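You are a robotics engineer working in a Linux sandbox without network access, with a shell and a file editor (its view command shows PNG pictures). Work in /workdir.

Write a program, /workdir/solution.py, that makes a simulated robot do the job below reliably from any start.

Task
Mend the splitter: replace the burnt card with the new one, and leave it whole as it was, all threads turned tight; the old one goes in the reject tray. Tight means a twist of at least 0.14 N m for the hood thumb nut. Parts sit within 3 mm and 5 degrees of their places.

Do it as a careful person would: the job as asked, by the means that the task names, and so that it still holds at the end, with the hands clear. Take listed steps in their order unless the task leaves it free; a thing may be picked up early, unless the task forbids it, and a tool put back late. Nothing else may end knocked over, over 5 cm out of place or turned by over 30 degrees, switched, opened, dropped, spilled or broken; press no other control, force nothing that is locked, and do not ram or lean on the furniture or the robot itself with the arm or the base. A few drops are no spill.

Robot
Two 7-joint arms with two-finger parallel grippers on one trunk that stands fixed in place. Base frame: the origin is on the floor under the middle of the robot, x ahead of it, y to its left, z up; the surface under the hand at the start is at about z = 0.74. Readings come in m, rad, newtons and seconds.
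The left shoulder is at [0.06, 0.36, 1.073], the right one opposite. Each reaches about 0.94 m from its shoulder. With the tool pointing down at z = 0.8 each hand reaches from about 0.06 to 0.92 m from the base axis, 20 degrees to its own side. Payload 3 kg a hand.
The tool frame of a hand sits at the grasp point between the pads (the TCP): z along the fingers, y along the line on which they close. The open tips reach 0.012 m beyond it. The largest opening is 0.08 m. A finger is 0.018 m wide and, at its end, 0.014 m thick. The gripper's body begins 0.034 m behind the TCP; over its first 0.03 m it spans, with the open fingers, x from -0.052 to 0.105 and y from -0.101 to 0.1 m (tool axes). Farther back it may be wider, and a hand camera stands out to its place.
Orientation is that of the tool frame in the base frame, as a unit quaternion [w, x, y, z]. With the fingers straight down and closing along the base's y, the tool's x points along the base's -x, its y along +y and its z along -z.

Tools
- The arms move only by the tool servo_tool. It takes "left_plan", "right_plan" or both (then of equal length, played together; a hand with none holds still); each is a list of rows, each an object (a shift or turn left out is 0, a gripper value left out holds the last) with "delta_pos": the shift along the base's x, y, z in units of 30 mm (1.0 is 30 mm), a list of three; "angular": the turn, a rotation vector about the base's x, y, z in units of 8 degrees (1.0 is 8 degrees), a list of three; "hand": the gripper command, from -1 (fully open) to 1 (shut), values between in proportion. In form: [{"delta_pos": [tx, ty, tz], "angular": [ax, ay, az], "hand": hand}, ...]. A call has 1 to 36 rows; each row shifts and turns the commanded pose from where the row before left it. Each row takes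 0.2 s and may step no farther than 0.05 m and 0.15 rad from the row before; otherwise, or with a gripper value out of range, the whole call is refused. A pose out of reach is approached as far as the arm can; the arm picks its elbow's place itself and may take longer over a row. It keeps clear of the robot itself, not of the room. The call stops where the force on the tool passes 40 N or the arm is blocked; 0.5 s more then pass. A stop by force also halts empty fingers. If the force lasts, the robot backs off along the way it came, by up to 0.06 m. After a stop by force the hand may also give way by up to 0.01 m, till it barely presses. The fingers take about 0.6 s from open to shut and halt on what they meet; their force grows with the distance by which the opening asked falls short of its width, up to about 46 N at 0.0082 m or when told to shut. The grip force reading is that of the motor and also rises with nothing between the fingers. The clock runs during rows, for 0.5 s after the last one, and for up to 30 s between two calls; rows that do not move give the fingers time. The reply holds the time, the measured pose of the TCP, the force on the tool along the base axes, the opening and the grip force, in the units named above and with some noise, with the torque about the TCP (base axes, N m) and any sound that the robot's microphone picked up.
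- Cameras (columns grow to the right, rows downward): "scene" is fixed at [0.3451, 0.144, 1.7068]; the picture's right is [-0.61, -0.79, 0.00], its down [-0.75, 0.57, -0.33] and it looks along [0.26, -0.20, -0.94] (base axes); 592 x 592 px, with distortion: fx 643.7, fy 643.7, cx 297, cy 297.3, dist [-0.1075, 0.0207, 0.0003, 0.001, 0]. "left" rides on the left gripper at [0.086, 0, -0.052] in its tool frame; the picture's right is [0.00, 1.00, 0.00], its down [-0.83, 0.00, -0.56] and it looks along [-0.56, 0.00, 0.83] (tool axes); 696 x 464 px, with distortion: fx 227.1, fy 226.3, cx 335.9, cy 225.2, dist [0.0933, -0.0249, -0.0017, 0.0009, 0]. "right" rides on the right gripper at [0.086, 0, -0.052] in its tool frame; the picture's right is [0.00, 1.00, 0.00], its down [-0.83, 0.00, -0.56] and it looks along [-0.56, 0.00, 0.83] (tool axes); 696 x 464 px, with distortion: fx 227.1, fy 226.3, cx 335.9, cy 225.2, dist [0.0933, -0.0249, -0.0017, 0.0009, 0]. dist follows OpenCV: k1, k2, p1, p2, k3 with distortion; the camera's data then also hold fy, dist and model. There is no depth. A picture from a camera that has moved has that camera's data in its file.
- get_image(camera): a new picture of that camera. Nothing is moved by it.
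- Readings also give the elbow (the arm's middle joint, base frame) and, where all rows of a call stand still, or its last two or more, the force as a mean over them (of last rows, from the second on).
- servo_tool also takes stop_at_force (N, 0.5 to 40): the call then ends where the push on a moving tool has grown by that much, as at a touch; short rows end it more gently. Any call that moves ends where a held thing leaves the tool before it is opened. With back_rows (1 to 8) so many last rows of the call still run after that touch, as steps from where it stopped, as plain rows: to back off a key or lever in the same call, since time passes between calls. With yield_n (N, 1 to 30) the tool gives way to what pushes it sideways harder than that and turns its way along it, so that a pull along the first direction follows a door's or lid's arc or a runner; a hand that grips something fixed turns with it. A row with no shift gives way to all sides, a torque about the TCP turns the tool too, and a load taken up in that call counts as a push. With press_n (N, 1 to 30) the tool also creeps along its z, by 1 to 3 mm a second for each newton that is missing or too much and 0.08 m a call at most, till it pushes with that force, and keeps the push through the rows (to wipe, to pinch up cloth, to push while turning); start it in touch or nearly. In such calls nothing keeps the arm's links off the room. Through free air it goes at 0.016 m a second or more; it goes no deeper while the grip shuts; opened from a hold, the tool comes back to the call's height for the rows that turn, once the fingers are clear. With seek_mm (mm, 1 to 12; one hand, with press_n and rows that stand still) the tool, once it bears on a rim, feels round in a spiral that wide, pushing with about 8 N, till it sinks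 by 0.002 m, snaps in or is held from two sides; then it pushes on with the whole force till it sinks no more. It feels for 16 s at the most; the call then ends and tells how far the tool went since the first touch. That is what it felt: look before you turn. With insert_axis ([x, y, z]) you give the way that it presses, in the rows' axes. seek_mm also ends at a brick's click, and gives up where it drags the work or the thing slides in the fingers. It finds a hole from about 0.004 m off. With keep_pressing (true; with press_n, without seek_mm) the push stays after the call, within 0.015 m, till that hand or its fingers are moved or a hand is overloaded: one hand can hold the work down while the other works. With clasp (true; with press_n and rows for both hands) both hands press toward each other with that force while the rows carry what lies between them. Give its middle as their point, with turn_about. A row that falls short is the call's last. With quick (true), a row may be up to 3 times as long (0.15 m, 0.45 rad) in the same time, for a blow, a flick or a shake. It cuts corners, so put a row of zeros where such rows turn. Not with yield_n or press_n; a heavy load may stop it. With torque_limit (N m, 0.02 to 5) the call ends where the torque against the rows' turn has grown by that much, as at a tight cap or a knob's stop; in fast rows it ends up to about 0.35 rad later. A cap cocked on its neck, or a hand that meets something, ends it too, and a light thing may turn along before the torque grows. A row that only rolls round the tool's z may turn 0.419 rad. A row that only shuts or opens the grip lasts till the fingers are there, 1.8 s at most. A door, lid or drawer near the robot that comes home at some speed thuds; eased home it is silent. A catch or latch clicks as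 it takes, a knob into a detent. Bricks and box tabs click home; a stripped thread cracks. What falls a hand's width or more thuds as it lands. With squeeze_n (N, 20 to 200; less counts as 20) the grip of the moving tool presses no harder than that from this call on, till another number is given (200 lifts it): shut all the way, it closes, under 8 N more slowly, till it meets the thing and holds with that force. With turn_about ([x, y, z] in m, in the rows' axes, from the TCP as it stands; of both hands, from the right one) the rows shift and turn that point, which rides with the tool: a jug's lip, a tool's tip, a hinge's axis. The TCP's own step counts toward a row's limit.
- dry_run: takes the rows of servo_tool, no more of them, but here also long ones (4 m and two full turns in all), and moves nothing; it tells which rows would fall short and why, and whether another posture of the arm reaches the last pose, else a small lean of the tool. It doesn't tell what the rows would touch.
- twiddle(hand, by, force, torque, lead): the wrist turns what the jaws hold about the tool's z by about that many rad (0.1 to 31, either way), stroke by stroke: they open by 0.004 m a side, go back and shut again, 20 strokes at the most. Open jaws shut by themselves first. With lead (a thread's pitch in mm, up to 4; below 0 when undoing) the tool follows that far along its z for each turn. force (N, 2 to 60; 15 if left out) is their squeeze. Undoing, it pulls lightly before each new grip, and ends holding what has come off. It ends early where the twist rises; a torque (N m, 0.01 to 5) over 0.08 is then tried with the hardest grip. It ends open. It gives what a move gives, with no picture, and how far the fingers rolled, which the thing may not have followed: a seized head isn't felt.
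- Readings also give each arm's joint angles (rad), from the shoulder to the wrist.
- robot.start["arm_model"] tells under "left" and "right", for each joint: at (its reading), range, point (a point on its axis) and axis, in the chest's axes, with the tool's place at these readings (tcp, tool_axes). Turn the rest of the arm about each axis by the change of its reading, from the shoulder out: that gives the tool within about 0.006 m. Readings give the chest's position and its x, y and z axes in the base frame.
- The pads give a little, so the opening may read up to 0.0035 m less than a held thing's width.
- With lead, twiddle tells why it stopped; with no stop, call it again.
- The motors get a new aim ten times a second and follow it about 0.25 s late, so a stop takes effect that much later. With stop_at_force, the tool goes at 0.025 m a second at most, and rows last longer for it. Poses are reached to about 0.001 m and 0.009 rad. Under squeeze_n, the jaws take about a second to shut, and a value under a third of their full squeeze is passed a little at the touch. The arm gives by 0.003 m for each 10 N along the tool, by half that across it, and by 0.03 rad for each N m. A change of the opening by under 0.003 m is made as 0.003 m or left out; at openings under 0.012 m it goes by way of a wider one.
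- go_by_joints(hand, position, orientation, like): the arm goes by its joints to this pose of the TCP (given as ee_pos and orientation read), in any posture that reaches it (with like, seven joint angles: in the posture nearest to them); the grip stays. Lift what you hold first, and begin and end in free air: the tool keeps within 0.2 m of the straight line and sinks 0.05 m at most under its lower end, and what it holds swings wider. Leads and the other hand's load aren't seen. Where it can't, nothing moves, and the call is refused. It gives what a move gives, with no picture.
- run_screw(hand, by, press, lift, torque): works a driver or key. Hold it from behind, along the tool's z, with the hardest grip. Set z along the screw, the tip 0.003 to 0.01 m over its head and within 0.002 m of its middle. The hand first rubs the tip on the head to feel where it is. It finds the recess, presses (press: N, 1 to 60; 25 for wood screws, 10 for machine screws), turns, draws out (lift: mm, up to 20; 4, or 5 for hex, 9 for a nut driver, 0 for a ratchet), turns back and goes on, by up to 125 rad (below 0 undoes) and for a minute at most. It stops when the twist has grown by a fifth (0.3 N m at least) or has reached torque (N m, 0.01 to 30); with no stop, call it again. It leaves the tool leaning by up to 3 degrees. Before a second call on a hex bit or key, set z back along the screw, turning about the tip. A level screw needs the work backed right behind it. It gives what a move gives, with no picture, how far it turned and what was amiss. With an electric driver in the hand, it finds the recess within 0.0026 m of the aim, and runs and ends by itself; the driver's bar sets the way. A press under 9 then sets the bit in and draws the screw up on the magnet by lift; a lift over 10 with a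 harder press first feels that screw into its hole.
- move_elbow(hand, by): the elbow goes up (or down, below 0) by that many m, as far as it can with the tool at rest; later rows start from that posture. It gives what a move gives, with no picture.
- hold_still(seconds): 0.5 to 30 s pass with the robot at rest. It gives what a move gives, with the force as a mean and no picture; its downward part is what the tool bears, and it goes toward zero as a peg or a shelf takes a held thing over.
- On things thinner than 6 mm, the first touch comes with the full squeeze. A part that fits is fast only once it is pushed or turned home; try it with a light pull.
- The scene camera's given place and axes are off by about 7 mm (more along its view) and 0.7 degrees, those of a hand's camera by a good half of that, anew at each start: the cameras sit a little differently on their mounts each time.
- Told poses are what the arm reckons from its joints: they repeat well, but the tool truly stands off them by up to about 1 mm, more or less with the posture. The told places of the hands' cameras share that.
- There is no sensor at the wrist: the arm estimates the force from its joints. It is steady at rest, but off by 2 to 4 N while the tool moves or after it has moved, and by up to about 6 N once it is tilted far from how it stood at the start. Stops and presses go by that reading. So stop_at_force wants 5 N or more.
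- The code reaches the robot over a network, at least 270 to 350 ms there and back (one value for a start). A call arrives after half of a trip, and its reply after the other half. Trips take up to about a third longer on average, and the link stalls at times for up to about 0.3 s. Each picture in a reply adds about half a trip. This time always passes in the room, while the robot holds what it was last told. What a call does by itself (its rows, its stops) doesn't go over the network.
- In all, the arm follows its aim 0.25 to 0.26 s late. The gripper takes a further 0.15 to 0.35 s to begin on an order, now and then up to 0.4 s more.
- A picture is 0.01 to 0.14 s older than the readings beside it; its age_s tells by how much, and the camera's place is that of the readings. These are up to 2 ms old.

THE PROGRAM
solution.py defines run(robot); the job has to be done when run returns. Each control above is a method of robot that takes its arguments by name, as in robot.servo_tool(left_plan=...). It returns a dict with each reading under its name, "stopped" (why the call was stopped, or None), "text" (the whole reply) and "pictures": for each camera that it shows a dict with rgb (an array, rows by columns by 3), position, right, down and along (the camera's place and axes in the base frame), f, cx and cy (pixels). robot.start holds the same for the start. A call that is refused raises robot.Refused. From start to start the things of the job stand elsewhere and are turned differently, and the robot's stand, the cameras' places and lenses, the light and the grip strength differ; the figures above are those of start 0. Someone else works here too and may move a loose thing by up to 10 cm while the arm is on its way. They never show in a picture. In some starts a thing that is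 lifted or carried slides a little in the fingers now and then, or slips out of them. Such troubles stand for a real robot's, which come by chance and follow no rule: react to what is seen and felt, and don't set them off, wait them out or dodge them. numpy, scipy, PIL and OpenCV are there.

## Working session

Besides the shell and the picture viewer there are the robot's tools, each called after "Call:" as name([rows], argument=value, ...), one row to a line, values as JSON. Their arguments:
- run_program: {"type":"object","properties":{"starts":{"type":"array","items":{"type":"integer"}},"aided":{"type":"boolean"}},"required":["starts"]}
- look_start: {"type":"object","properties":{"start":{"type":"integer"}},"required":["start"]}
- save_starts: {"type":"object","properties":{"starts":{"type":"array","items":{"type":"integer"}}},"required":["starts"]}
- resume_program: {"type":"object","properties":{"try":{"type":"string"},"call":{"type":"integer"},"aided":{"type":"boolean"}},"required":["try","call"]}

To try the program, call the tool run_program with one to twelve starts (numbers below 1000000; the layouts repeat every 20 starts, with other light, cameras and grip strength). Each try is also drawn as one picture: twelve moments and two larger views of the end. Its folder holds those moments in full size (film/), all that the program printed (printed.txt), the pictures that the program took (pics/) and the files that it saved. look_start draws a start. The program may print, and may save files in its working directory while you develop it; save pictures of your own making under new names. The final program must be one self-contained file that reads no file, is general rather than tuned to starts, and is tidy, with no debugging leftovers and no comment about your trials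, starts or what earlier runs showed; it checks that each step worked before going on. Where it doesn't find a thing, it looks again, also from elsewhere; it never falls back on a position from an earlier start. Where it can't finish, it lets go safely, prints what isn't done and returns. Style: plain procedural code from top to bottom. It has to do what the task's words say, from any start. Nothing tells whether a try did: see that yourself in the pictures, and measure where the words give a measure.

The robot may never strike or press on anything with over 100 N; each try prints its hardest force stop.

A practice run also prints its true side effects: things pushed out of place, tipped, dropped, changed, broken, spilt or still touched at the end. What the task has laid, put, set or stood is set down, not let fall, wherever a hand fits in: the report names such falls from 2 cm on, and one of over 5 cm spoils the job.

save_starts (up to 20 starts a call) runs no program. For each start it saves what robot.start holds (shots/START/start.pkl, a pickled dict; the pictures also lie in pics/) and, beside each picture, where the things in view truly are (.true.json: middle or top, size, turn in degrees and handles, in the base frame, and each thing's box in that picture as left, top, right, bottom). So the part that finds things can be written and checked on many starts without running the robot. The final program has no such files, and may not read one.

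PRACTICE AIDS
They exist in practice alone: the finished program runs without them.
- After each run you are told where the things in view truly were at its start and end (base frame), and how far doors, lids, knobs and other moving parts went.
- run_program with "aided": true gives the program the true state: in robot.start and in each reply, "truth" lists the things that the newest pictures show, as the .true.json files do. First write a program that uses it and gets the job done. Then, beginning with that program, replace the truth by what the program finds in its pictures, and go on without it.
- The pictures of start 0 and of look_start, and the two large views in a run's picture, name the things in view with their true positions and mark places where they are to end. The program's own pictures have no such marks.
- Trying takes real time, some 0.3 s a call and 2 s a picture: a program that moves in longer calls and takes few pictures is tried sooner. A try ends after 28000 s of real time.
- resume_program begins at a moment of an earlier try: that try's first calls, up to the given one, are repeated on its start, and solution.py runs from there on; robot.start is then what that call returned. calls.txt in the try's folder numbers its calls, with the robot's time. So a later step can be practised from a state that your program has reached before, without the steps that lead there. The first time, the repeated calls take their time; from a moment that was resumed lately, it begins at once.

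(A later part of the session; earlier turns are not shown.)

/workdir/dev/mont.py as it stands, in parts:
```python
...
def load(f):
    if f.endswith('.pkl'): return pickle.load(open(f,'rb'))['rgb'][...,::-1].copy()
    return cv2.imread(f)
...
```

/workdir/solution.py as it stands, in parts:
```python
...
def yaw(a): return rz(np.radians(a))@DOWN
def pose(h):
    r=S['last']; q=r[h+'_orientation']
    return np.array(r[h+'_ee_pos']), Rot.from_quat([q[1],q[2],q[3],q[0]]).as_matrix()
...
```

View /workdir/tmp/m.png

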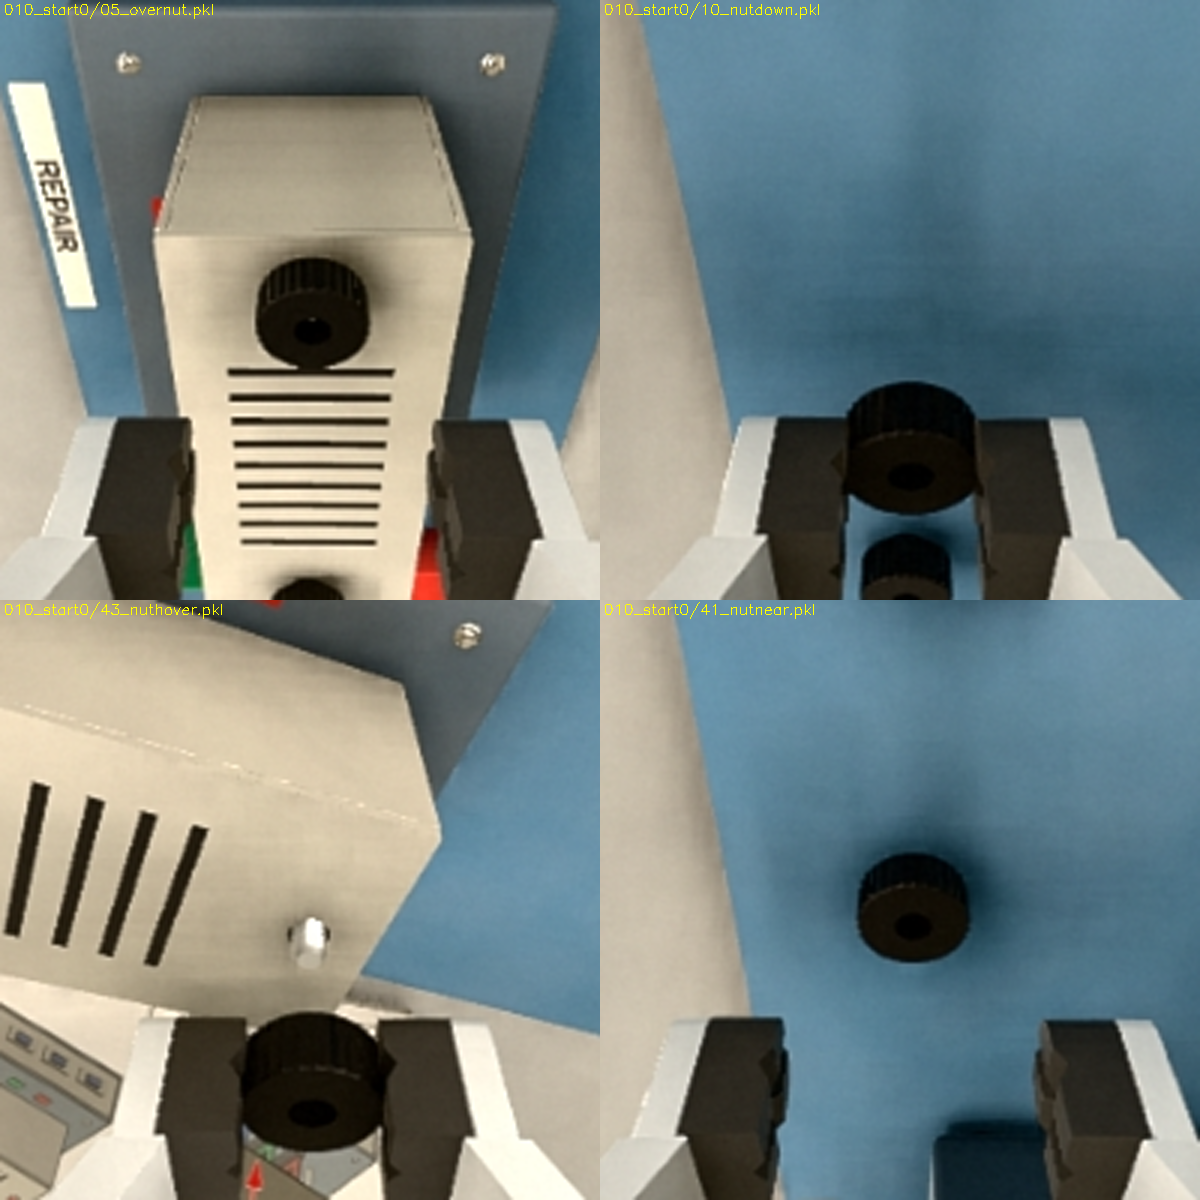

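View /workdir/tmp/m2.png

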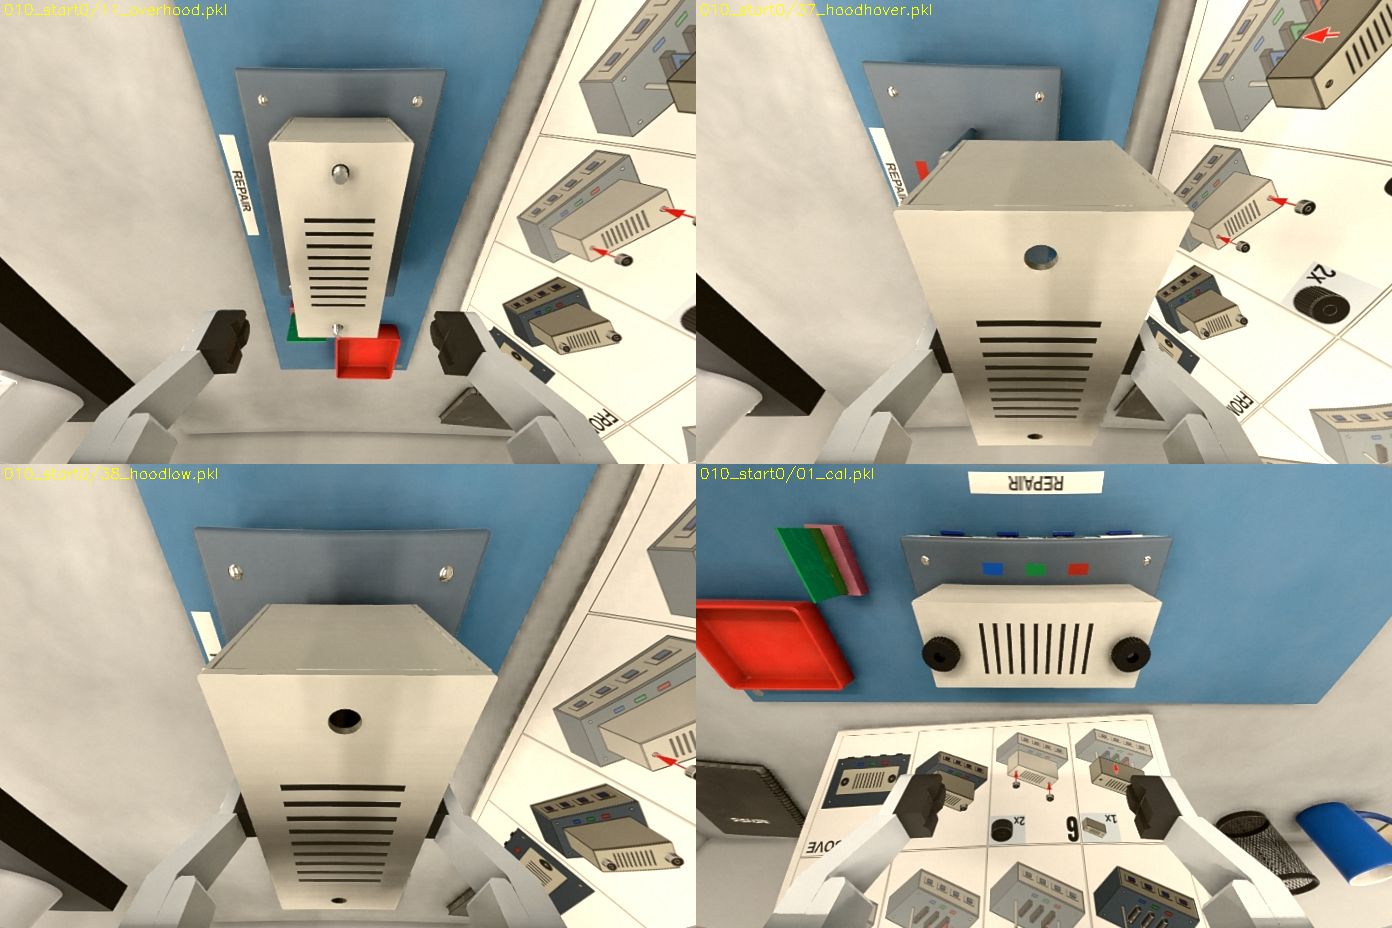

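```bash
cd /workdir; mkdir -p src; cat > src/motion.py <<'E'
# ---------------------------------------------------------------- moving the arms

def turn_z(angle):
    return Rotation.from_rotvec([0, 0, angle]).as_matrix()


def down(yaw, lean=(0, 0, 0)):
    """Tool axes with the fingers down, turned by yaw and leant by a rotation vector of the turned frame."""
    return turn_z(yaw) @ Rotation.from_rotvec(lean).as_matrix() @ np.diag([-1.0, 1.0, -1.0])


def wrap(angle, period=2 * np.pi):
    return (angle + period / 2) % period - period / 2


def tcp(hand):
    """The measured position and axes of the tool."""
    w, x, y, z = STATE["reading"][hand + "_orientation"]
    return np.array(STATE["reading"][hand + "_ee_pos"]), Rotation.from_quat([x, y, z, w]).as_matrix()


def force(hand):
    return np.array(STATE["reading"][hand + "_force"])


def width(hand):
    return STATE["reading"][hand + "_grip_width"]


def heard(sound):
    return any(line.startswith("heard") and sound in line for line in STATE["reading"]["text"].splitlines())


def play(hand, steps, opening=None, **options):
    """Run (shift, turn) steps and keep track of the commanded pose. True if all of them were made."""
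    rows = [{"delta_pos": (np.asarray(shift) / 0.03).tolist(), "angular": (np.asarray(turn) / np.radians(8)).tolist()}
            for shift, turn in steps]
    if opening is not None:
        rows[0]["hand"] = float(np.clip(1 - opening / 0.04, -1, 1))
    reading = STATE["reading"] = STATE["robot"].servo_tool(**{hand + "_plan": rows}, **options)
    position, axes = STATE["aim"][hand]
    way = np.sum([shift for shift, _ in steps], axis=0)
    if reading["stopped"] and "row's line" in reading["stopped"] and np.linalg.norm(way) > 0:
        way = way / np.linalg.norm(way)
        STATE["aim"][hand] = position + way * (way @ (tcp(hand)[0] - position)), axes
        return False
    if reading["stopped"] or "out of reach" in reading["text"]:
        STATE["aim"][hand] = tcp(hand)
        return False
    for _, turn in steps:
        axes = Rotation.from_rotvec(turn).as_matrix() @ axes
    STATE["aim"][hand] = position + way, axes
    return True


def grip(hand, opening):
    play(hand, [(NIL, NIL)], opening)


def roll(hand, angle, opening=None, **options):
    """Roll the hand about its own axis; a positive angle is anticlockwise from above."""
    count = int(np.ceil(abs(angle) / 0.41))
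    return play(hand, [(NIL, -STATE["aim"][hand][1][:, 2] * angle / count)] * count, opening, **options)


def wrist_room(hand):
    """How far the wrist stands from the middle of its range, as a yaw."""
    low, high = STATE["robot"].start["arm_model"][hand][-1]["range"] if False else (-3.65, 2.08)
    return (STATE["reading"][hand + "_joint angles"][6] - (low + high) / 2) * (1 if hand == "left" else -1)


def move(hand, position=None, axes=None, opening=None, step=0.04, **options):
    """Go in a straight line, turning the way round that the wrist allows. True if the hand got there."""
    start, start_axes = STATE["aim"][hand]
    way = NIL if position is None else np.asarray(position, float) - start
    axes = start_axes if axes is None else axes
    quaternion = Rotation.from_matrix(axes @ start_axes.T).as_quat()
    twist = 2 * np.arctan2(quaternion[2], quaternion[3])
    twist = wrap(twist + wrist_room(hand)) - wrist_room(hand) if abs(wrap(twist)) > 0.2 else wrap(twist)
    swing = Rotation.from_matrix(axes @ start_axes.T @ turn_z(-twist)).as_rotvec()
    count = int(max(1, np.ceil(np.linalg.norm(way) / step), np.ceil((abs(twist) + np.linalg.norm(swing)) / 0.14)))
    turns = [Rotation.from_rotvec(swing * i / count) * Rotation.from_rotvec([0, 0, twist * i / count])
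             for i in range(count + 1)]
    steps = [(way / count, (turns[i + 1] * turns[i].inv()).as_rotvec()) for i in range(count)]
    return all(play(hand, steps[i:i + 36], opening, **options) for i in range(0, count, 36))


def shift(hand, way, **options):
    return move(hand, STATE["aim"][hand][0] + np.asarray(way, float), **options)


def settle(hand, position, axes, point=NIL, tolerance=0.0003):
    """Trim the command until a point of the tool is measured where the pose puts it, in x and y."""
    for _ in range(4):
        now, now_axes = tcp(hand)
        error = (position + axes @ point - now - now_axes @ point) * [1, 1, 0]
        turn = Rotation.from_matrix(axes @ now_axes.T).as_rotvec() * [0, 0, 1]
        turn = turn if abs(turn[2]) > 0.004 else NIL
        if np.linalg.norm(error) < tolerance and not turn.any():
            break
        aim = STATE["aim"][hand]
        if play(hand, [(np.clip(error, -0.004, 0.004), np.clip(turn, -0.05, 0.05))]):
            STATE["aim"][hand] = aim


def touch(hand, depth, newtons=5):
    """Go down by at most depth until something is felt. True if it was."""
    return not shift(hand, [0, 0, -depth], step=0.003, stop_at_force=newtons)
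E
cat > dev/head.py <<'E'
import pickle, numpy as np, cv2
from scipy.spatial.transform import Rotation
np.set_printoptions(suppress=True,linewidth=200)
STATE={}; NIL=np.zeros(3)
LOG=[]
def log(*a):
    with open('log.txt','a') as f: print(*a,file=f)
def extra(r): return [l[:90] for l in r['text'].split('\n') if not l.startswith(('left_','right_','chest','time','left j','right j','stops so far'))]
def show(h,tag=''):
    r=STATE['reading']; p,R=tcp(h)
    log(f"[{tag}] t={r['time']:.1f} p={np.round(p*1000,1)} aim={np.round((STATE['aim'][h][0]-p)*1000,1)} rv={np.round(np.degrees(Rotation.from_matrix(R@down(0).T).as_rotvec()),1)} F={r[h+'_force']} Mz={r[h+'_moment'][2]} w={r[h+'_grip_width']} {extra(r) or ''}")
def begin(robot):
    STATE.update(robot=robot,reading=robot.start); STATE['aim']={h:tcp(h) for h in ('left','right')}
def snap(c,tag):
    r=STATE['robot'].get_image(camera=c)
    d=dict(r['pictures'][c]); d['truth']=r.get('truth'); d['cam']=c
    if c!='scene': d['tool']=tcp(c); d['w']=width(c)
    pickle.dump(d,open(f'snap_{tag}.pkl','wb'))
    return d
def tr(d,*names):
    for t in d['truth']:
        if any(n==t['name'] for n in names) and 'centre' in t: log('     T',t['name'],t['centre'],t['yaw'],t['tilt'],t['foot_top_z'])
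E
cat > dev/e9.py <<'E'
def run(robot):
    begin(robot); h='right'
    log(robot.start.get('arm_model',{}).get('left'))
    H=np.array([0.6145,0.070,0]); R=down(0); pt=np.array([0,0,0.041])
    move(h,H+[0,0,0.856],R,step=0.02); show(h,'low')
    pts=[(x,0) for x in (-3,-2,-1.3,-0.6,0,0.6,1.3,2,3)]+[(-0.6,y) for y in (-2.4,-1.8,-1.2,-0.8,-0.4,0.4,0.8,1.2,1.8)]
    for x,y in pts:
        P=H+[x/1000,y/1000,0]
        move(h,P+[0,0,0.851]); move(h,P+[0,0,0.8475]); a=tcp(h)[0]; t=STATE['reading']['time']
        settle(h,P+[0,0,0.8475],R,pt); b=tcp(h)[0]+tcp(h)[1]@pt; t=STATE['reading']['time']-t
        touch(h,0.009); p,Rm=tcp(h); c=p+Rm@pt
        log((x,y),'before',np.round((a-H)[:2]*1000,1),'settled',np.round((b-H)[:2]*1000,1),f'{t:.1f}s touch',np.round((c-H)[:2]*1000,1),round(p[2]*1000,1),force(h),'snap' if heard('snap') else '')
        shift(h,[0,0,0.009],step=0.003)
    tr(snap(h,'end'),'card','splitter chassis')
E
cat dev/head.py src/motion.py dev/e9.py > solution.py; grep -n "get_image" runs/010_start0/calls.txt | sed -n '28,33p'; python -c "
import pickle; s=pickle.load(open('shots/0/start.pkl','rb')); print(s['arm_model']['left'].keys() if isinstance(s['arm_model']['left'],dict) else s['arm_model']['left']); print(s['arm_model']['left']); print(s['arm_model']['right']); print({k:v for k,v in s['pictures']['left'].items() if k!='rgb'})"
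```

```text
145:145 278.9 s get_image
147:147 281.6 s get_image
149:149 284.0 s get_image
151:151 286.3 s get_image
153:153 288.5 s get_image
165:165 306.8 s get_image
dict_keys(['at', 'range', 'point', 'axis', 'slides', 'tcp', 'tool_axes'])
{'at': [0.08954, -0.07976, 0.02705, 2.10452, 0.00175, 1.11666, 0.11572], 'range': [[-2.86234, 2.86234], [-1.72788, 1.72788], [-2.86234, 2.86234], [0.10472, 3.03687], [-2.86234, 2.86234], [-0.57596, 3.12414], [-3.64774, 2.07694]], 'point': [[0.06, 0.36, 0.0], [0.06, 0.36, 0.0], [0.0349, 0.3622, 0.315], [0.1166, 0.3527, 0.3216], [0.4953, 0.3085, 0.2273], [0.4953, 0.3085, 0.2273], [0.5828, 0.2984, 0.1203]], 'axis': [[0.0, 0.0, -1.0], [0.0894, 0.996, 0.0], [0.0793, -0.0071, -0.9968], [0.1163, 0.9932, 0.0022], [-0.8927, 0.1035, 0.4386], [0.1155, 0.9933, 0.0006], [-0.0002, -0.0006, 1.0]], 'slides': [False, False, False, False, False, False, False], 'tcp': [0.5828, 0.2985, 0.0203], 'tool_axes': [[-1.0, 0.0, -0.0002], [0.0, 1.0, 0.0006], [0.0002, 0.0006, -1.0]]}
{'at': [0.15673, -0.37943, 0.12776, 2.3808, 0.05184, 1.13813, 0.25447], 'range': [[-2.86234, 2.86234], [-1.72788, 1.72788], [-2.86234, 2.86234], [0.10472, 3.03687], [-2.86234, 2.86234], [-0.57596, 3.12414], [-3.64774, 2.07694]], 'point': [[0.06, -0.36, 0.0], [0.06, -0.36, 0.0], [-0.0556, -0.3783, 0.2935], [0.0178, -0.356, 0.3238], [0.3876, -0.2557, 0.2376], [0.3876, -0.2557, 0.2376], [0.4728, -0.2336, 0.1305]], 'axis': [[0.0, 0.0, 1.0], [-0.1561, 0.9877, 0.0], [-0.3658, -0.0578, 0.9289], [-0.2718, 0.9612, -0.0472], [0.8787, 0.2279, -0.4194], [-0.2511, 0.968, -0.0001], [-0.0001, -0.0002, -1.0]], 'slides': [False, False, False, False, False, False, False], 'tcp': [0.4728, -0.2336, 0.0305], 'tool_axes': [[-1.0, 0.0008, 0.0001], [0.0008, 1.0, -0.0002], [-0.0001, -0.0002, -1.0]]}
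{'position': array([0.4966, 0.2977, 1.1448]), 'right': array([-0.0011,  1.    ,  0.0011]), 'down': array([8.268e-01, 2.000e-04, 5.624e-01]), 'along': array([ 0.5624,  0.0015, -0.8268]), 'f': 227.1, 'cx': 335.9, 'cy': 225.2, 'fy': 226.3, 'dist': array([ 0.0933, -0.0249, -0.0017,  0.0009,  0.    ]), 'model': 'radial', 'age_s': 0.048}
```

Call:
resume_program(try="010_start0", call=149, aided=true)

```text
start 0: the program ran to its end; ended at 423 s after 111 calls; force stops 0; side effects: vs green is still touched; picture: runs/011_start0/film.png
truly, at the start (base frame, m): card hood middle [0.615, 0.07, 0.821], turned -90.0 degrees; card middle [0.58, -0.093, 0.777], turned -90.0 degrees; hood thumb nut middle [0.615, 0.126, 0.852], turned -90.0 degrees; hood thumb nut middle [0.615, 0.014, 0.852], turned -90.0 degrees; reject tray top [0.655, -0.185, 0.755], turned -90.0 degrees; splitter chassis middle [0.613, 0.07, 0.802], turned -90.0 degrees; reject tray middle [0.655, -0.185, 0.762], turned -90.0 degrees; repair board middle [0.625, 0.07, 0.751], turned -90.0 degrees
truly, at the end (base frame, m): card hood middle [0.636, 0.31, 0.777], turned -90.0 degrees; card middle [0.615, 0.097, 0.819], turned -90.0 degrees; card middle [0.614, 0.07, 0.834], turned -90.0 degrees; card middle [0.615, 0.037, 0.819], turned -90.0 degrees; hood thumb nut middle [0.555, 0.24, 0.756], turned 113.0 degrees; hood thumb nut middle [0.555, 0.31, 0.756], turned 113.0 degrees; burnt card middle [0.653, -0.189, 0.757], turned 5.0 degrees; reject tray top [0.655, -0.185, 0.755], turned -90.0 degrees; splitter chassis middle [0.613, 0.07, 0.802], turned -90.0 degrees; repair board middle [0.625, 0.07, 0.751], turned -90.0 degrees; splitter leaflet middle [0.864,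 0.023, 0.873], turned -86.0 degrees; reject tray middle [0.655, -0.185, 0.762], turned -90.0 degrees
```

```bash
cd /workdir; ls runs | tail -2; cat runs/011*/log.txt
```

```text
010_start12
011_start0
{'at': [0.08954, -0.07976, 0.02705, 2.10452, 0.00175, 1.11666, 0.11572], 'range': [[-2.86234, 2.86234], [-1.72788, 1.72788], [-2.86234, 2.86234], [0.10472, 3.03687], [-2.86234, 2.86234], [-0.57596, 3.12414], [-3.64774, 2.07694]], 'point': [[0.06, 0.36, 0.0], [0.06, 0.36, 0.0], [0.0349, 0.3622, 0.315], [0.1166, 0.3527, 0.3216], [0.4953, 0.3085, 0.2273], [0.4953, 0.3085, 0.2273], [0.5828, 0.2984, 0.1203]], 'axis': [[0.0, 0.0, -1.0], [0.0894, 0.996, 0.0], [0.0793, -0.0071, -0.9968], [0.1163, 0.9932, 0.0022], [-0.8927, 0.1035, 0.4386], [0.1155, 0.9933, 0.0006], [-0.0002, -0.0006, 1.0]], 'slides': [False, False, False, False, False, False, False], 'tcp': [0.5828, 0.2985, 0.0203], 'tool_axes': [[-1.0, 0.0, -0.0002], [0.0, 1.0, 0.0006], [0.0002, 0.0006, -1.0]]}
[low] t=285.7 p=[614.9  70.2 856.5] aim=[-0.4 -0.2 -0.5] rv=[0.  0.  0.5] F=[-1.0, 0.0, -0.1] Mz=-0.1 w=0.0007 
(-3, 0) before [-2.6  0.3] settled [-2.7 -0.5] 4.2s touch [-2.9 -0.7] 844.7 [-1.   1.  -0.1] 
(-2, 0) before [-1.9  0. ] settled [-1.9  0. ] 0.0s touch [-2.1 -0.4] 844.6 [-0.3  0.7 -0.2] 
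(-1.3, 0) before [-1.7 -0.5] settled [-1.3 -0.1] 3.2s touch [-1.1 -0.1] 847.9 [ 1.9  0.1 -2.6] 
(-0.6, 0) before [-0.8 -0.1] settled [-0.8 -0.2] 0.0s touch [-0.3 -0.2] 847.3 [ 3.2 -0.2 -0.5] 
(0, 0) before [-0.1  0. ] settled [-0.1  0. ] 0.0s touch [-0.2 -0.2] 847.4 [ 1.1 -0.4 -0.3] 
(0.6, 0) before [0.5 0. ] settled [ 0.5 -0.1] 0.0s touch [ 0.6 -0.1] 847.2 [ 0.3 -0.9  0.2] 
(1.3, 0) before [ 1.5 -0.5] settled [1.6 0.4] 4.5s touch [ 1.  -0.4] 846.9 [-0.9 -0.1 -2. ] 
(2, 0) before [1.8 0.7] settled [ 1.2 -0.4] 4.5s touch [ 1.  -0.2] 847.0 [ 0.8  0.4 -1.3] 
(3, 0) before [ 2.8 -0.1] settled [ 2.8 -0.1] 0.0s touch [ 2.9 -0.1] 847.8 [ 2.8  0.6 -0.9] 
(-0.6, -2.4) before [-0.7 -2.9] settled [-0.4 -2.6] 4.3s touch [-0.4 -2.5] 848.0 [ 2.1 -0.5 -1.5] 
(-0.6, -1.8) before [-0.4 -2. ] settled [-0.4 -2. ] 0.0s touch [ 0.2 -1.2] 846.0 [ 0.8 -0.2 -2. ] 
(-0.6, -1.2) before [ 0.3 -1. ] settled [-0.6 -0.4] 4.3s touch [ 0.2 -1.1] 845.9 [ 2.4 -0.6 -3.1] 
(-0.6, -0.8) before [-0.5 -0.9] settled [-0.6 -0.9] 0.0s touch [ 0.1 -0.8] 842.4 [ 0.5  1.  -0.9] 
(-0.6, -0.4) before [-0.4 -0.1] settled [-0.9 -0.9] 4.3s touch [-0.3 -0.8] 846.8 [ 2.3 -1.1 -2.9] 
(-0.6, 0.4) before [-0.7 -0.4] settled [-0.6 -0.2] 4.4s touch [-0.3  0.1] 847.4 [ 0.8 -1.4 -1.6] 
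(-0.6, 0.8) before [-1.   0.5] settled [-0.7  0.8] 1.2s touch [-0.8  0.7] 847.8 [ 0.2 -1.5 -0.3] 
(-0.6, 1.2) before [-0.9  0.9] settled [-0.5  1.6] 4.3s touch [-0.2  1.8] 848.0 [-1.5  0.5 -0.4] 
(-0.6, 1.8) before [-0.3  1.7] settled [-0.4  1.7] 1.1s touch [-0.3  1.7] 848.0 [0.4 0.3 1.4] 
     T card [0.615, 0.097, 0.819] -90.0 0 [0.797, 0.84]
     T card [0.614, 0.07, 0.834] -90.0 0 [0.813, 0.856]
     T card [0.615, 0.037, 0.819] -90.0 0 [0.797, 0.84]
     T splitter chassis [0.613, 0.07, 0.802] -90.0 0 [0.751, 0.853]
```

```bash
cd /workdir; cat > dev/e10.py <<'E'
def run(robot):
    begin(robot); h='right'
    H=np.array([0.6145,0.070,0]); R=down(0)
    move(h,H+[0,0,0.87],R,step=0.02)
    def st(tag):
        p,Rm=tcp(h); a,Ra=STATE['aim'][h]
        log(tag,np.round((a-H)*1000,1),np.round((p-a)*1000,1),np.round(np.degrees(Rotation.from_matrix(Rm@Ra.T).as_rotvec()),1),force(h))
    st('0')
    for i in range(3): play(h,[(NIL,NIL)]); st('still')
    for d in ([1,0,0],[-1,0,0],[0,1,0],[0,-1,0],[0,0,-1]):
        for i in range(5):
            shift(h,np.array(d)*0.0003); st(str(d))
    for i in range(4):
        shift(h,[0,0,0.004]); st('up'); shift(h,[0,0,-0.004]); st('down')
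    for i in range(3):
        shift(h,[0,0,0.004]); play(h,[(NIL,NIL)]*4); st('up+wait'); shift(h,[0,0,-0.004],step=0.0005); st('down slow')
E
cat dev/head.py src/motion.py dev/e10.py > solution.py
```

```text
(no output)
```

Call:
resume_program(try="010_start0", call=149, aided=true)

```text
start 0: the program ran to its end; ended at 341 s after 46 calls; force stops 0; side effects: vs green is still touched; picture: runs/012_start0/film.png
truly, at the start (base frame, m): card hood middle [0.615, 0.07, 0.821], turned -90.0 degrees; card middle [0.58, -0.093, 0.777], turned -90.0 degrees; hood thumb nut middle [0.615, 0.126, 0.852], turned -90.0 degrees; hood thumb nut middle [0.615, 0.014, 0.852], turned -90.0 degrees; reject tray top [0.655, -0.185, 0.755], turned -90.0 degrees; splitter chassis middle [0.613, 0.07, 0.802], turned -90.0 degrees; reject tray middle [0.655, -0.185, 0.762], turned -90.0 degrees; repair board middle [0.625, 0.07, 0.751], turned -90.0 degrees
truly, at the end (base frame, m): card hood middle [0.636, 0.31, 0.777], turned -90.0 degrees; card middle [0.615, 0.097, 0.819], turned -90.0 degrees; card middle [0.615, 0.068, 0.851], turned -90.0 degrees; card middle [0.615, 0.037, 0.819], turned -90.0 degrees; hood thumb nut middle [0.555, 0.24, 0.756], turned 113.0 degrees; hood thumb nut middle [0.555, 0.31, 0.756], turned 113.0 degrees; burnt card middle [0.653, -0.189, 0.757], turned 5.0 degrees; reject tray top [0.655, -0.185, 0.755], turned -90.0 degrees; splitter chassis middle [0.613, 0.07, 0.802], turned -90.0 degrees; repair board middle [0.625, 0.07, 0.751], turned -90.0 degrees; splitter leaflet middle [0.864, 0.023, 0.873], turned -86.0 degrees; reject tray middle [0.655, -0.185, 0.762], turned -90.0 degrees
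```

```bash
cd /workdir; cat runs/012*/log.txt
```

```text
0 [  0.   0. 870.] [0.4 0.2 0. ] [-0.  -0.1  0.5] [ 1.1 -1.7 -0.1]
still [  0.   0. 870.] [0.3 0.2 0.1] [-0.  -0.1  0.5] [ 1.  -1.6 -0.4]
still [  0.   0. 870.] [0.3 0.2 0.1] [-0.  -0.1  0.5] [ 1.  -1.7 -0.4]
still [  0.   0. 870.] [0.3 0.2 0.1] [-0.  -0.1  0.5] [ 1.  -1.6 -0.4]
[1, 0, 0] [  0.3   0.  870. ] [0.  0.2 0.1] [-0.  -0.1  0.5] [ 1.  -1.6 -0.4]
[1, 0, 0] [  0.6   0.  870. ] [-0.4  0.2  0.1] [-0.  -0.1  0.5] [ 1.  -1.6 -0.3]
[1, 0, 0] [  0.9   0.  870. ] [ 0.1  0.3 -0.4] [-0.  -0.   0.5] [ 1.2 -1.6 -1.3]
[1, 0, 0] [  1.2   0.  870. ] [-0.3  0.6  0.1] [-0.  -0.1  0.5] [ 1.4 -1.7 -1.4]
[1, 0, 0] [  1.5   0.  870. ] [-0.6  0.6  0.1] [-0.  -0.1  0.5] [ 1.4 -1.7 -1.3]
[-1, 0, 0] [  1.2   0.  870. ] [-0.2  0.6  0.1] [-0.  -0.1  0.5] [ 1.4 -1.8 -1.4]
[-1, 0, 0] [  0.9   0.  870. ] [0.1 0.6 0.1] [-0.  -0.1  0.5] [ 1.4 -1.7 -1.4]
[-1, 0, 0] [  0.6   0.  870. ] [0.4 0.6 0.1] [-0.  -0.1  0.5] [ 1.4 -1.8 -1.4]
[-1, 0, 0] [  0.3   0.  870. ] [0.7 0.6 0.1] [-0.  -0.1  0.5] [ 1.4 -1.7 -1.4]
[-1, 0, 0] [  0.   0. 870.] [0.2 0.5 0.4] [ 0.1 -0.1  0.5] [ 2.1 -1.4 -0.8]
[0, 1, 0] [  0.    0.3 870. ] [ 0.4  0.  -0.2] [-0.  -0.1  0.5] [ 1.8 -1.3 -0.9]
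[0, 1, 0] [  0.    0.6 870. ] [ 0.4 -0.3 -0.2] [-0.  -0.1  0.5] [ 1.9 -1.3 -1. ]
[0, 1, 0] [  0.    0.9 870. ] [ 0.1  0.9 -0.3] [-0.  -0.1  0.5] [ 2.3 -1.9 -1.9]
[0, 1, 0] [  0.    1.2 870. ] [ 0.2  0.5 -0.1] [-0.  -0.1  0.5] [ 2.3 -2.  -1.9]
[0, 1, 0] [  0.    1.5 870. ] [ 0.2  0.2 -0.2] [-0.  -0.1  0.5] [ 2.3 -1.9 -1.8]
[0, -1, 0] [  0.    1.2 870. ] [ 0.2  0.5 -0.2] [-0.  -0.1  0.5] [ 2.3 -2.  -1.9]
[0, -1, 0] [  0.    0.9 870. ] [ 0.2  0.9 -0.2] [-0.  -0.1  0.5] [ 2.3 -2.  -1.9]
[0, -1, 0] [  0.    0.6 870. ] [ 0.2  1.2 -0.2] [-0.  -0.1  0.5] [ 2.3 -1.9 -1.8]
[0, -1, 0] [  0.    0.3 870. ] [ 0.4  0.  -0.1] [ 0.1 -0.1  0.5] [ 2.  -1.2 -2.4]
[0, -1, 0] [  0.   0. 870.] [ 0.3  0.3 -0.2] [-0.  -0.1  0.5] [ 1.9 -1.2 -2.5]
[0, 0, -1] [  0.    0.  869.7] [0.3 0.4 0.1] [-0.  -0.1  0.5] [ 1.9 -1.2 -2.4]
[0, 0, -1] [  0.    0.  869.4] [0.3 0.3 0.4] [-0.  -0.1  0.5] [ 2.  -1.2 -2.3]
[0, 0, -1] [  0.    0.  869.1] [ 0.5  0.4 -0.5] [-0.  -0.1  0.5] [ 1.7 -1.6 -1.4]
[0, 0, -1] [  0.    0.  868.8] [ 0.5  0.4 -0. ] [-0.  -0.1  0.5] [ 1.8 -1.7 -1.4]
[0, 0, -1] [  0.    0.  868.5] [0.5 0.4 0.2] [-0.  -0.1  0.5] [ 1.8 -1.7 -1.4]
up [  0.    0.  872.5] [ 0.4  0.3 -0.5] [-0.  -0.1  0.5] [ 2.3 -1.8 -3.5]
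down [  0.    0.  868.5] [ 0.5  0.  -0.7] [-0.  -0.1  0.5] [ 2.7 -1.7 -1.4]
up [  0.    0.  872.5] [0.3 0.1 0.2] [-0.  -0.1  0.5] [ 3.  -0.9 -2.5]
down [  0.    0.  868.5] [ 0.5  0.2 -0.1] [-0.  -0.1  0.5] [ 2.2  0.3 -0.6]
up [  0.    0.  872.5] [ 0.2  0.2 -0. ] [-0.  -0.1  0.5] [ 2.1  0.3 -1.8]
down [  0.    0.  868.5] [ 0.3  0.1 -0.5] [-0.  -0.1  0.5] [ 1.9  1.  -1.3]
up [  0.    0.  872.5] [0.6 0.  0.3] [-0.  -0.1  0.5] [ 1.6  1.2 -3.2]
down [  0.    0.  868.5] [ 0.4  0.1 -0.4] [-0.  -0.1  0.5] [ 0.2  1.2 -1.7]
up+wait [  0.    0.  872.5] [ 0.3  0.  -0.2] [-0.  -0.1  0.5] [ 0.7  1.4 -2.5]
down slow [  0.    0.  868.5] [0.6 0.  0.9] [-0.  -0.1  0.5] [ 0.   0.6 -1.4]
up+wait [  0.    0.  872.5] [ 0.3  0.1 -0.4] [-0.  -0.1  0.5] [-0.4  0.9 -3. ]
down slow [  0.    0.  868.5] [0.4 0.2 0.3] [-0.  -0.1  0.5] [ 0.4  0.3 -2.4]
up+wait [  0.    0.  872.5] [0.5 0.2 0.7] [-0.  -0.1  0.5] [ 0.6  0.4 -3.6]
down slow [  0.    0.  868.5] [0.4 0.2 1.3] [-0.  -0.1  0.5] [ 0.6  0.1 -1.8]
```

```bash
cd /workdir; cat > src/vision.py <<'E'
# ---------------------------------------------------------------- pictures

def mounted(picture, error):
    """The picture with its camera moved by the error of the mount (shift and turn, in camera axes)."""
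    axes = np.array([picture["right"], picture["down"], picture["along"]], float).T
    return dict(picture, eye=picture["position"] + axes @ error[:3],
                axes=axes @ Rotation.from_rotvec(error[3:]).as_matrix())


def project(picture, points):
    local = (np.asarray(points) - picture["eye"]) @ picture["axes"]
    depth = np.maximum(local[..., 2], 1e-4)
    x, y = np.clip(local[..., 0] / depth, -1.9, 1.9), np.clip(local[..., 1] / depth, -1.5, 1.5)
    k1, k2, p1, p2, k3 = picture["dist"]
    r2 = x * x + y * y
    gain = 1 + r2 * (k1 + r2 * (k2 + r2 * k3))
    return np.stack([picture["f"] * (x * gain + 2 * p1 * x * y + p2 * (r2 + 2 * x * x)) + picture["cx"],
                     picture["fy"] * (y * gain + p1 * (r2 + 2 * y * y) + 2 * p2 * x * y) + picture["cy"]], -1)


def sample(picture, pixels):
    pixels = pixels.astype(np.float32)
    return cv2.remap(picture["rgb"].astype(np.float32), pixels[..., 0], pixels[..., 1], cv2.INTER_CUBIC,
                     borderMode=cv2.BORDER_CONSTANT, borderValue=(128, 128, 128))


def plane_view(picture, position, axes, size, grain):
    """What the picture shows on the x-y plane of a frame: rows run along x, columns along y."""
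    x, y = [(np.arange(n) - (n - 1) / 2) * grain for n in np.round(np.asarray(size) / grain).astype(int)]
    return sample(picture, project(picture, position + x[:, None, None] * axes[:, 0] + y[:, None] * axes[:, 1]))


def draw(size, ground, patches, grain):
    """A template like a plane view, from (x, y, size x, size y, colour) patches; no size y makes a disc."""
    x, y = [(np.arange(n) - (n - 1) / 2) * grain for n in np.round(np.asarray(size) / grain).astype(int)]
    image = np.full((len(x), len(y), 3), ground, np.float32)
    for at_x, at_y, size_x, size_y, colour in patches:
        dx, dy = np.abs(x - at_x)[:, None], np.abs(y - at_y)[None, :]
        depth = np.minimum(size_x / 2 - dx, size_y / 2 - dy) if size_y else size_x / 2 - np.hypot(dx, dy)
        image += np.clip(depth / grain + 0.5, 0, 1)[..., None] * (np.array(colour, np.float32) - image)
    return image


def search(picture, pattern, around, radius, yaws, grain=0.001):
    """The best match of a level pattern within the radius: score, position and axes."""
    template = draw(*pattern, grain)
    best = -1.0, around, np.eye(3)
    for yaw in yaws:
        view = plane_view(picture, around, turn_z(yaw), np.array(pattern[0]) + 2 * radius, grain)
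        view += np.random.default_rng(0).normal(0, 4, view.shape).astype(np.float32)
        scores = cv2.matchTemplate(view, template, cv2.TM_CCOEFF_NORMED)
        cell = np.unravel_index(scores.argmax(), scores.shape)
        if scores[cell] > best[0]:
            offset = (np.array(cell) - (np.array(scores.shape) - 1) / 2) * grain
            best = float(scores[cell]), around + turn_z(yaw)[:, :2] @ offset, turn_z(yaw)
    return best


def box_outline(x, y, size_x, size_y, tint, pitch=0.002):
    """Rows of (point, tangent, tint) anticlockwise round a rectangle inside which the tint is stronger."""
    corners = np.array([[1, 1, 0], [-1, 1, 0], [-1, -1, 0], [1, -1, 0]]) * [size_x / 2, size_y / 2, 0] + [x, y, 0]
    rows = []
    for a, b in zip(corners, np.roll(corners, -1, 0)):
        length = np.linalg.norm(b - a)
        count = int(np.clip(length / pitch, 2, 12))
        rows += [[*(a + (b - a) * (i + 1) / (count + 1)), *((b - a) / length), *tint] for i in range(count)]
    return np.array(rows)


def nut_outline(eye):
    """The rim of a nut's silhouette as seen from the eye, in the nut's frame."""
    angles = np.linspace(0, 2 * np.pi, 48, endpoint=False)
    out = np.stack([np.cos(angles), np.sin(angles), 0 * angles], 1)
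    points = out * NUT_RADIUS
    points[:, 2] = np.where(out @ eye > NUT_RADIUS, -NUT_HEIGHT / 2, NUT_HEIGHT / 2)
    return np.hstack([points, np.cross([0, 0, 1], out), np.tile(DARK, (len(out), 1))])


def find_edges(picture, outline, position, axes, reach):
    """Look across an outline for its edges: model points, pixels and normals of those that show."""
    points = position + outline[:, :3] @ axes.T
    pixels = project(picture, points)
    tangent = project(picture, points + 1e-4 * outline[:, 3:6] @ axes.T) - pixels
    normal = np.stack([tangent[:, 1], -tangent[:, 0]], 1) / (np.linalg.norm(tangent, axis=1)[:, None] + 1e-12)
    offsets = np.arange(-reach - 1, reach + 1.01, 0.25)
    colours = sample(picture, pixels[:, None] + normal[:, None] * offsets[:, None])
    slope = gaussian_filter1d(np.einsum("ijk,ik->ij", colours, outline[:, 6:]), 2, order=1, mode="nearest") * 4
    peak = 4 + (slope * (1 - 0.3 * (offsets / reach) ** 2))[:, 4:-4].argmax(1)
    near = peak[:, None] + np.arange(-4, 5)
    weight = np.maximum(np.take_along_axis(slope, near, 1) - 0.5 * np.take_along_axis(slope, peak[:, None], 1), 1e-9)
    found = (weight * offsets[near]).sum(1) / weight.sum(1)
    shows = (slope[np.arange(len(peak)), peak] > 6) & np.all((pixels > 3) & (pixels < np.array(picture["rgb"].shape[1::-1]) - 4), 1)
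    return outline[shows, :3], (pixels + normal * found[:, None])[shows], normal[shows]


def misfit(picture, edges, position, axes):
    points, pixels, normal = edges
    return np.sum((project(picture, position + points @ axes.T) - pixels) * normal, 1)


def displaced(position, axes, change):
    return position + axes @ change[:3], axes @ Rotation.from_rotvec(change[3:6]).as_matrix()


def fit_outline(picture, outline, position, axes, slack, reaches=(3, 2, 1.5)):
    """Fit a pose, free by about the slack in its own axes, to the edges: share of the outline seen, pose, edges."""
    slack = np.append(np.maximum(slack, 1e-6), 0.3)
    change, pose = np.zeros(7), (position, axes)
    for reach in reaches:
        rows = outline(pose[1].T @ (picture["eye"] - pose[0])) if callable(outline) else outline
        edges = find_edges(picture, rows, *pose, reach)

        def errors(scaled):
            off = misfit(picture, edges, *displaced(position, axes, scaled * slack)) + scaled[6] * slack[6]
            return np.append(np.sign(off) * np.sqrt(np.log1p((off / (0.3 * reach)) ** 2)), scaled)

        change = least_squares(errors, change, diff_step=None, max_nfev=25).x
        pose = displaced(position, axes, change * slack)
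    close = np.abs(misfit(picture, edges, *pose) + change[6] * slack[6]) < 0.7
    return close.sum() / len(rows), *pose, tuple(part[close] for part in edges)
E
cat > dev/vt.py <<'E'
import glob,pickle,sys,time
import numpy as np, cv2
from scipy.optimize import least_squares
from scipy.ndimage import gaussian_filter1d
from scipy.spatial.transform import Rotation
np.set_printoptions(suppress=True,linewidth=200,precision=2)
STATE={}; NIL=np.zeros(3)
def L(f): return pickle.load(open(f,'rb'))
def save(f,im): cv2.imwrite(f,np.clip(np.ascontiguousarray(im[...,::-1]),0,255).astype(np.uint8))
def T(d,name): return [t for t in d['truth'] if t['name']==name and 'centre' in t]
def load(*names):
    for n in names: exec(open(f'/workdir/src/{n}.py').read(),globals())
E
cat > tmp/a.py <<'E'
exec(open('dev/vt.py').read()); load('motion','vision')
ims=[]
for f in sorted(glob.glob('runs/008_*/snap_01*.pkl')):
    d=L(f); p=mounted(d,np.zeros(6)); H=np.array(T(d,'card hood')[0]['centre'])
    a=plane_view(p,H*[1,1,0]+[-0.039,0,0.795],np.eye(3),(0.03,0.18),0.0003)
    b=plane_view(p,H*[1,1,0]+[0,0,0.847],np.eye(3),(0.075,0.18),0.0003)
    ims.append(np.vstack([a,b]))
    print(f,[a[50,300+k].round() for k in (-100,0,100,50)],b[125-70,300].round(),b[125,300-20:300+20].min(0).round())
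save('tmp/m.png',np.vstack([np.hstack(ims[i:i+2]) for i in (0,2,4)]))
E
python tmp/a.py
```

```text
runs/008_start0/snap_01_cal.pkl [array([79., 86., 87.], dtype=float32), array([86., 91., 90.], dtype=float32), array([93., 97., 97.], dtype=float32), array([86., 92., 92.], dtype=float32)] [236. 219. 188.] [31. 23. 10.]
runs/008_start1/snap_01_cal.pkl [array([ 17.,  75., 156.], dtype=float32), array([ 24., 126.,  57.], dtype=float32), array([172.,  52.,  38.], dtype=float32), array([ 89.,  97., 102.], dtype=float32)] [221. 212. 189.] [57. 52. 41.]
runs/008_start12/snap_01_cal.pkl [array([ 14.,  61., 130.], dtype=float32), array([ 25., 110.,  46.], dtype=float32), array([162.,  55.,  42.], dtype=float32), array([78., 85., 88.], dtype=float32)] [203. 194. 172.] [29. 23. 13.]
runs/008_start13/snap_01_cal.pkl [array([ 31.,  63., 115.], dtype=float32), array([ 27., 104.,  48.], dtype=float32), array([141.,  46.,  35.], dtype=float32), array([76., 82., 81.], dtype=float32)] [200. 186. 162.] [42. 36. 23.]
runs/008_start17/snap_01_cal.pkl [array([60., 70., 85.], dtype=float32), array([63., 83., 88.], dtype=float32), array([82., 87., 96.], dtype=float32), array([73., 84., 97.], dtype=float32)] [196. 195. 183.] [26. 28. 24.]
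runs/008_start4/snap_01_cal.pkl [array([ 17.,  74., 154.], dtype=float32), array([ 27., 127.,  55.], dtype=float32), array([178.,  49.,  33.], dtype=float32), array([86., 94., 98.], dtype=float32)] [233. 220. 195.] [33. 26. 15.]
```

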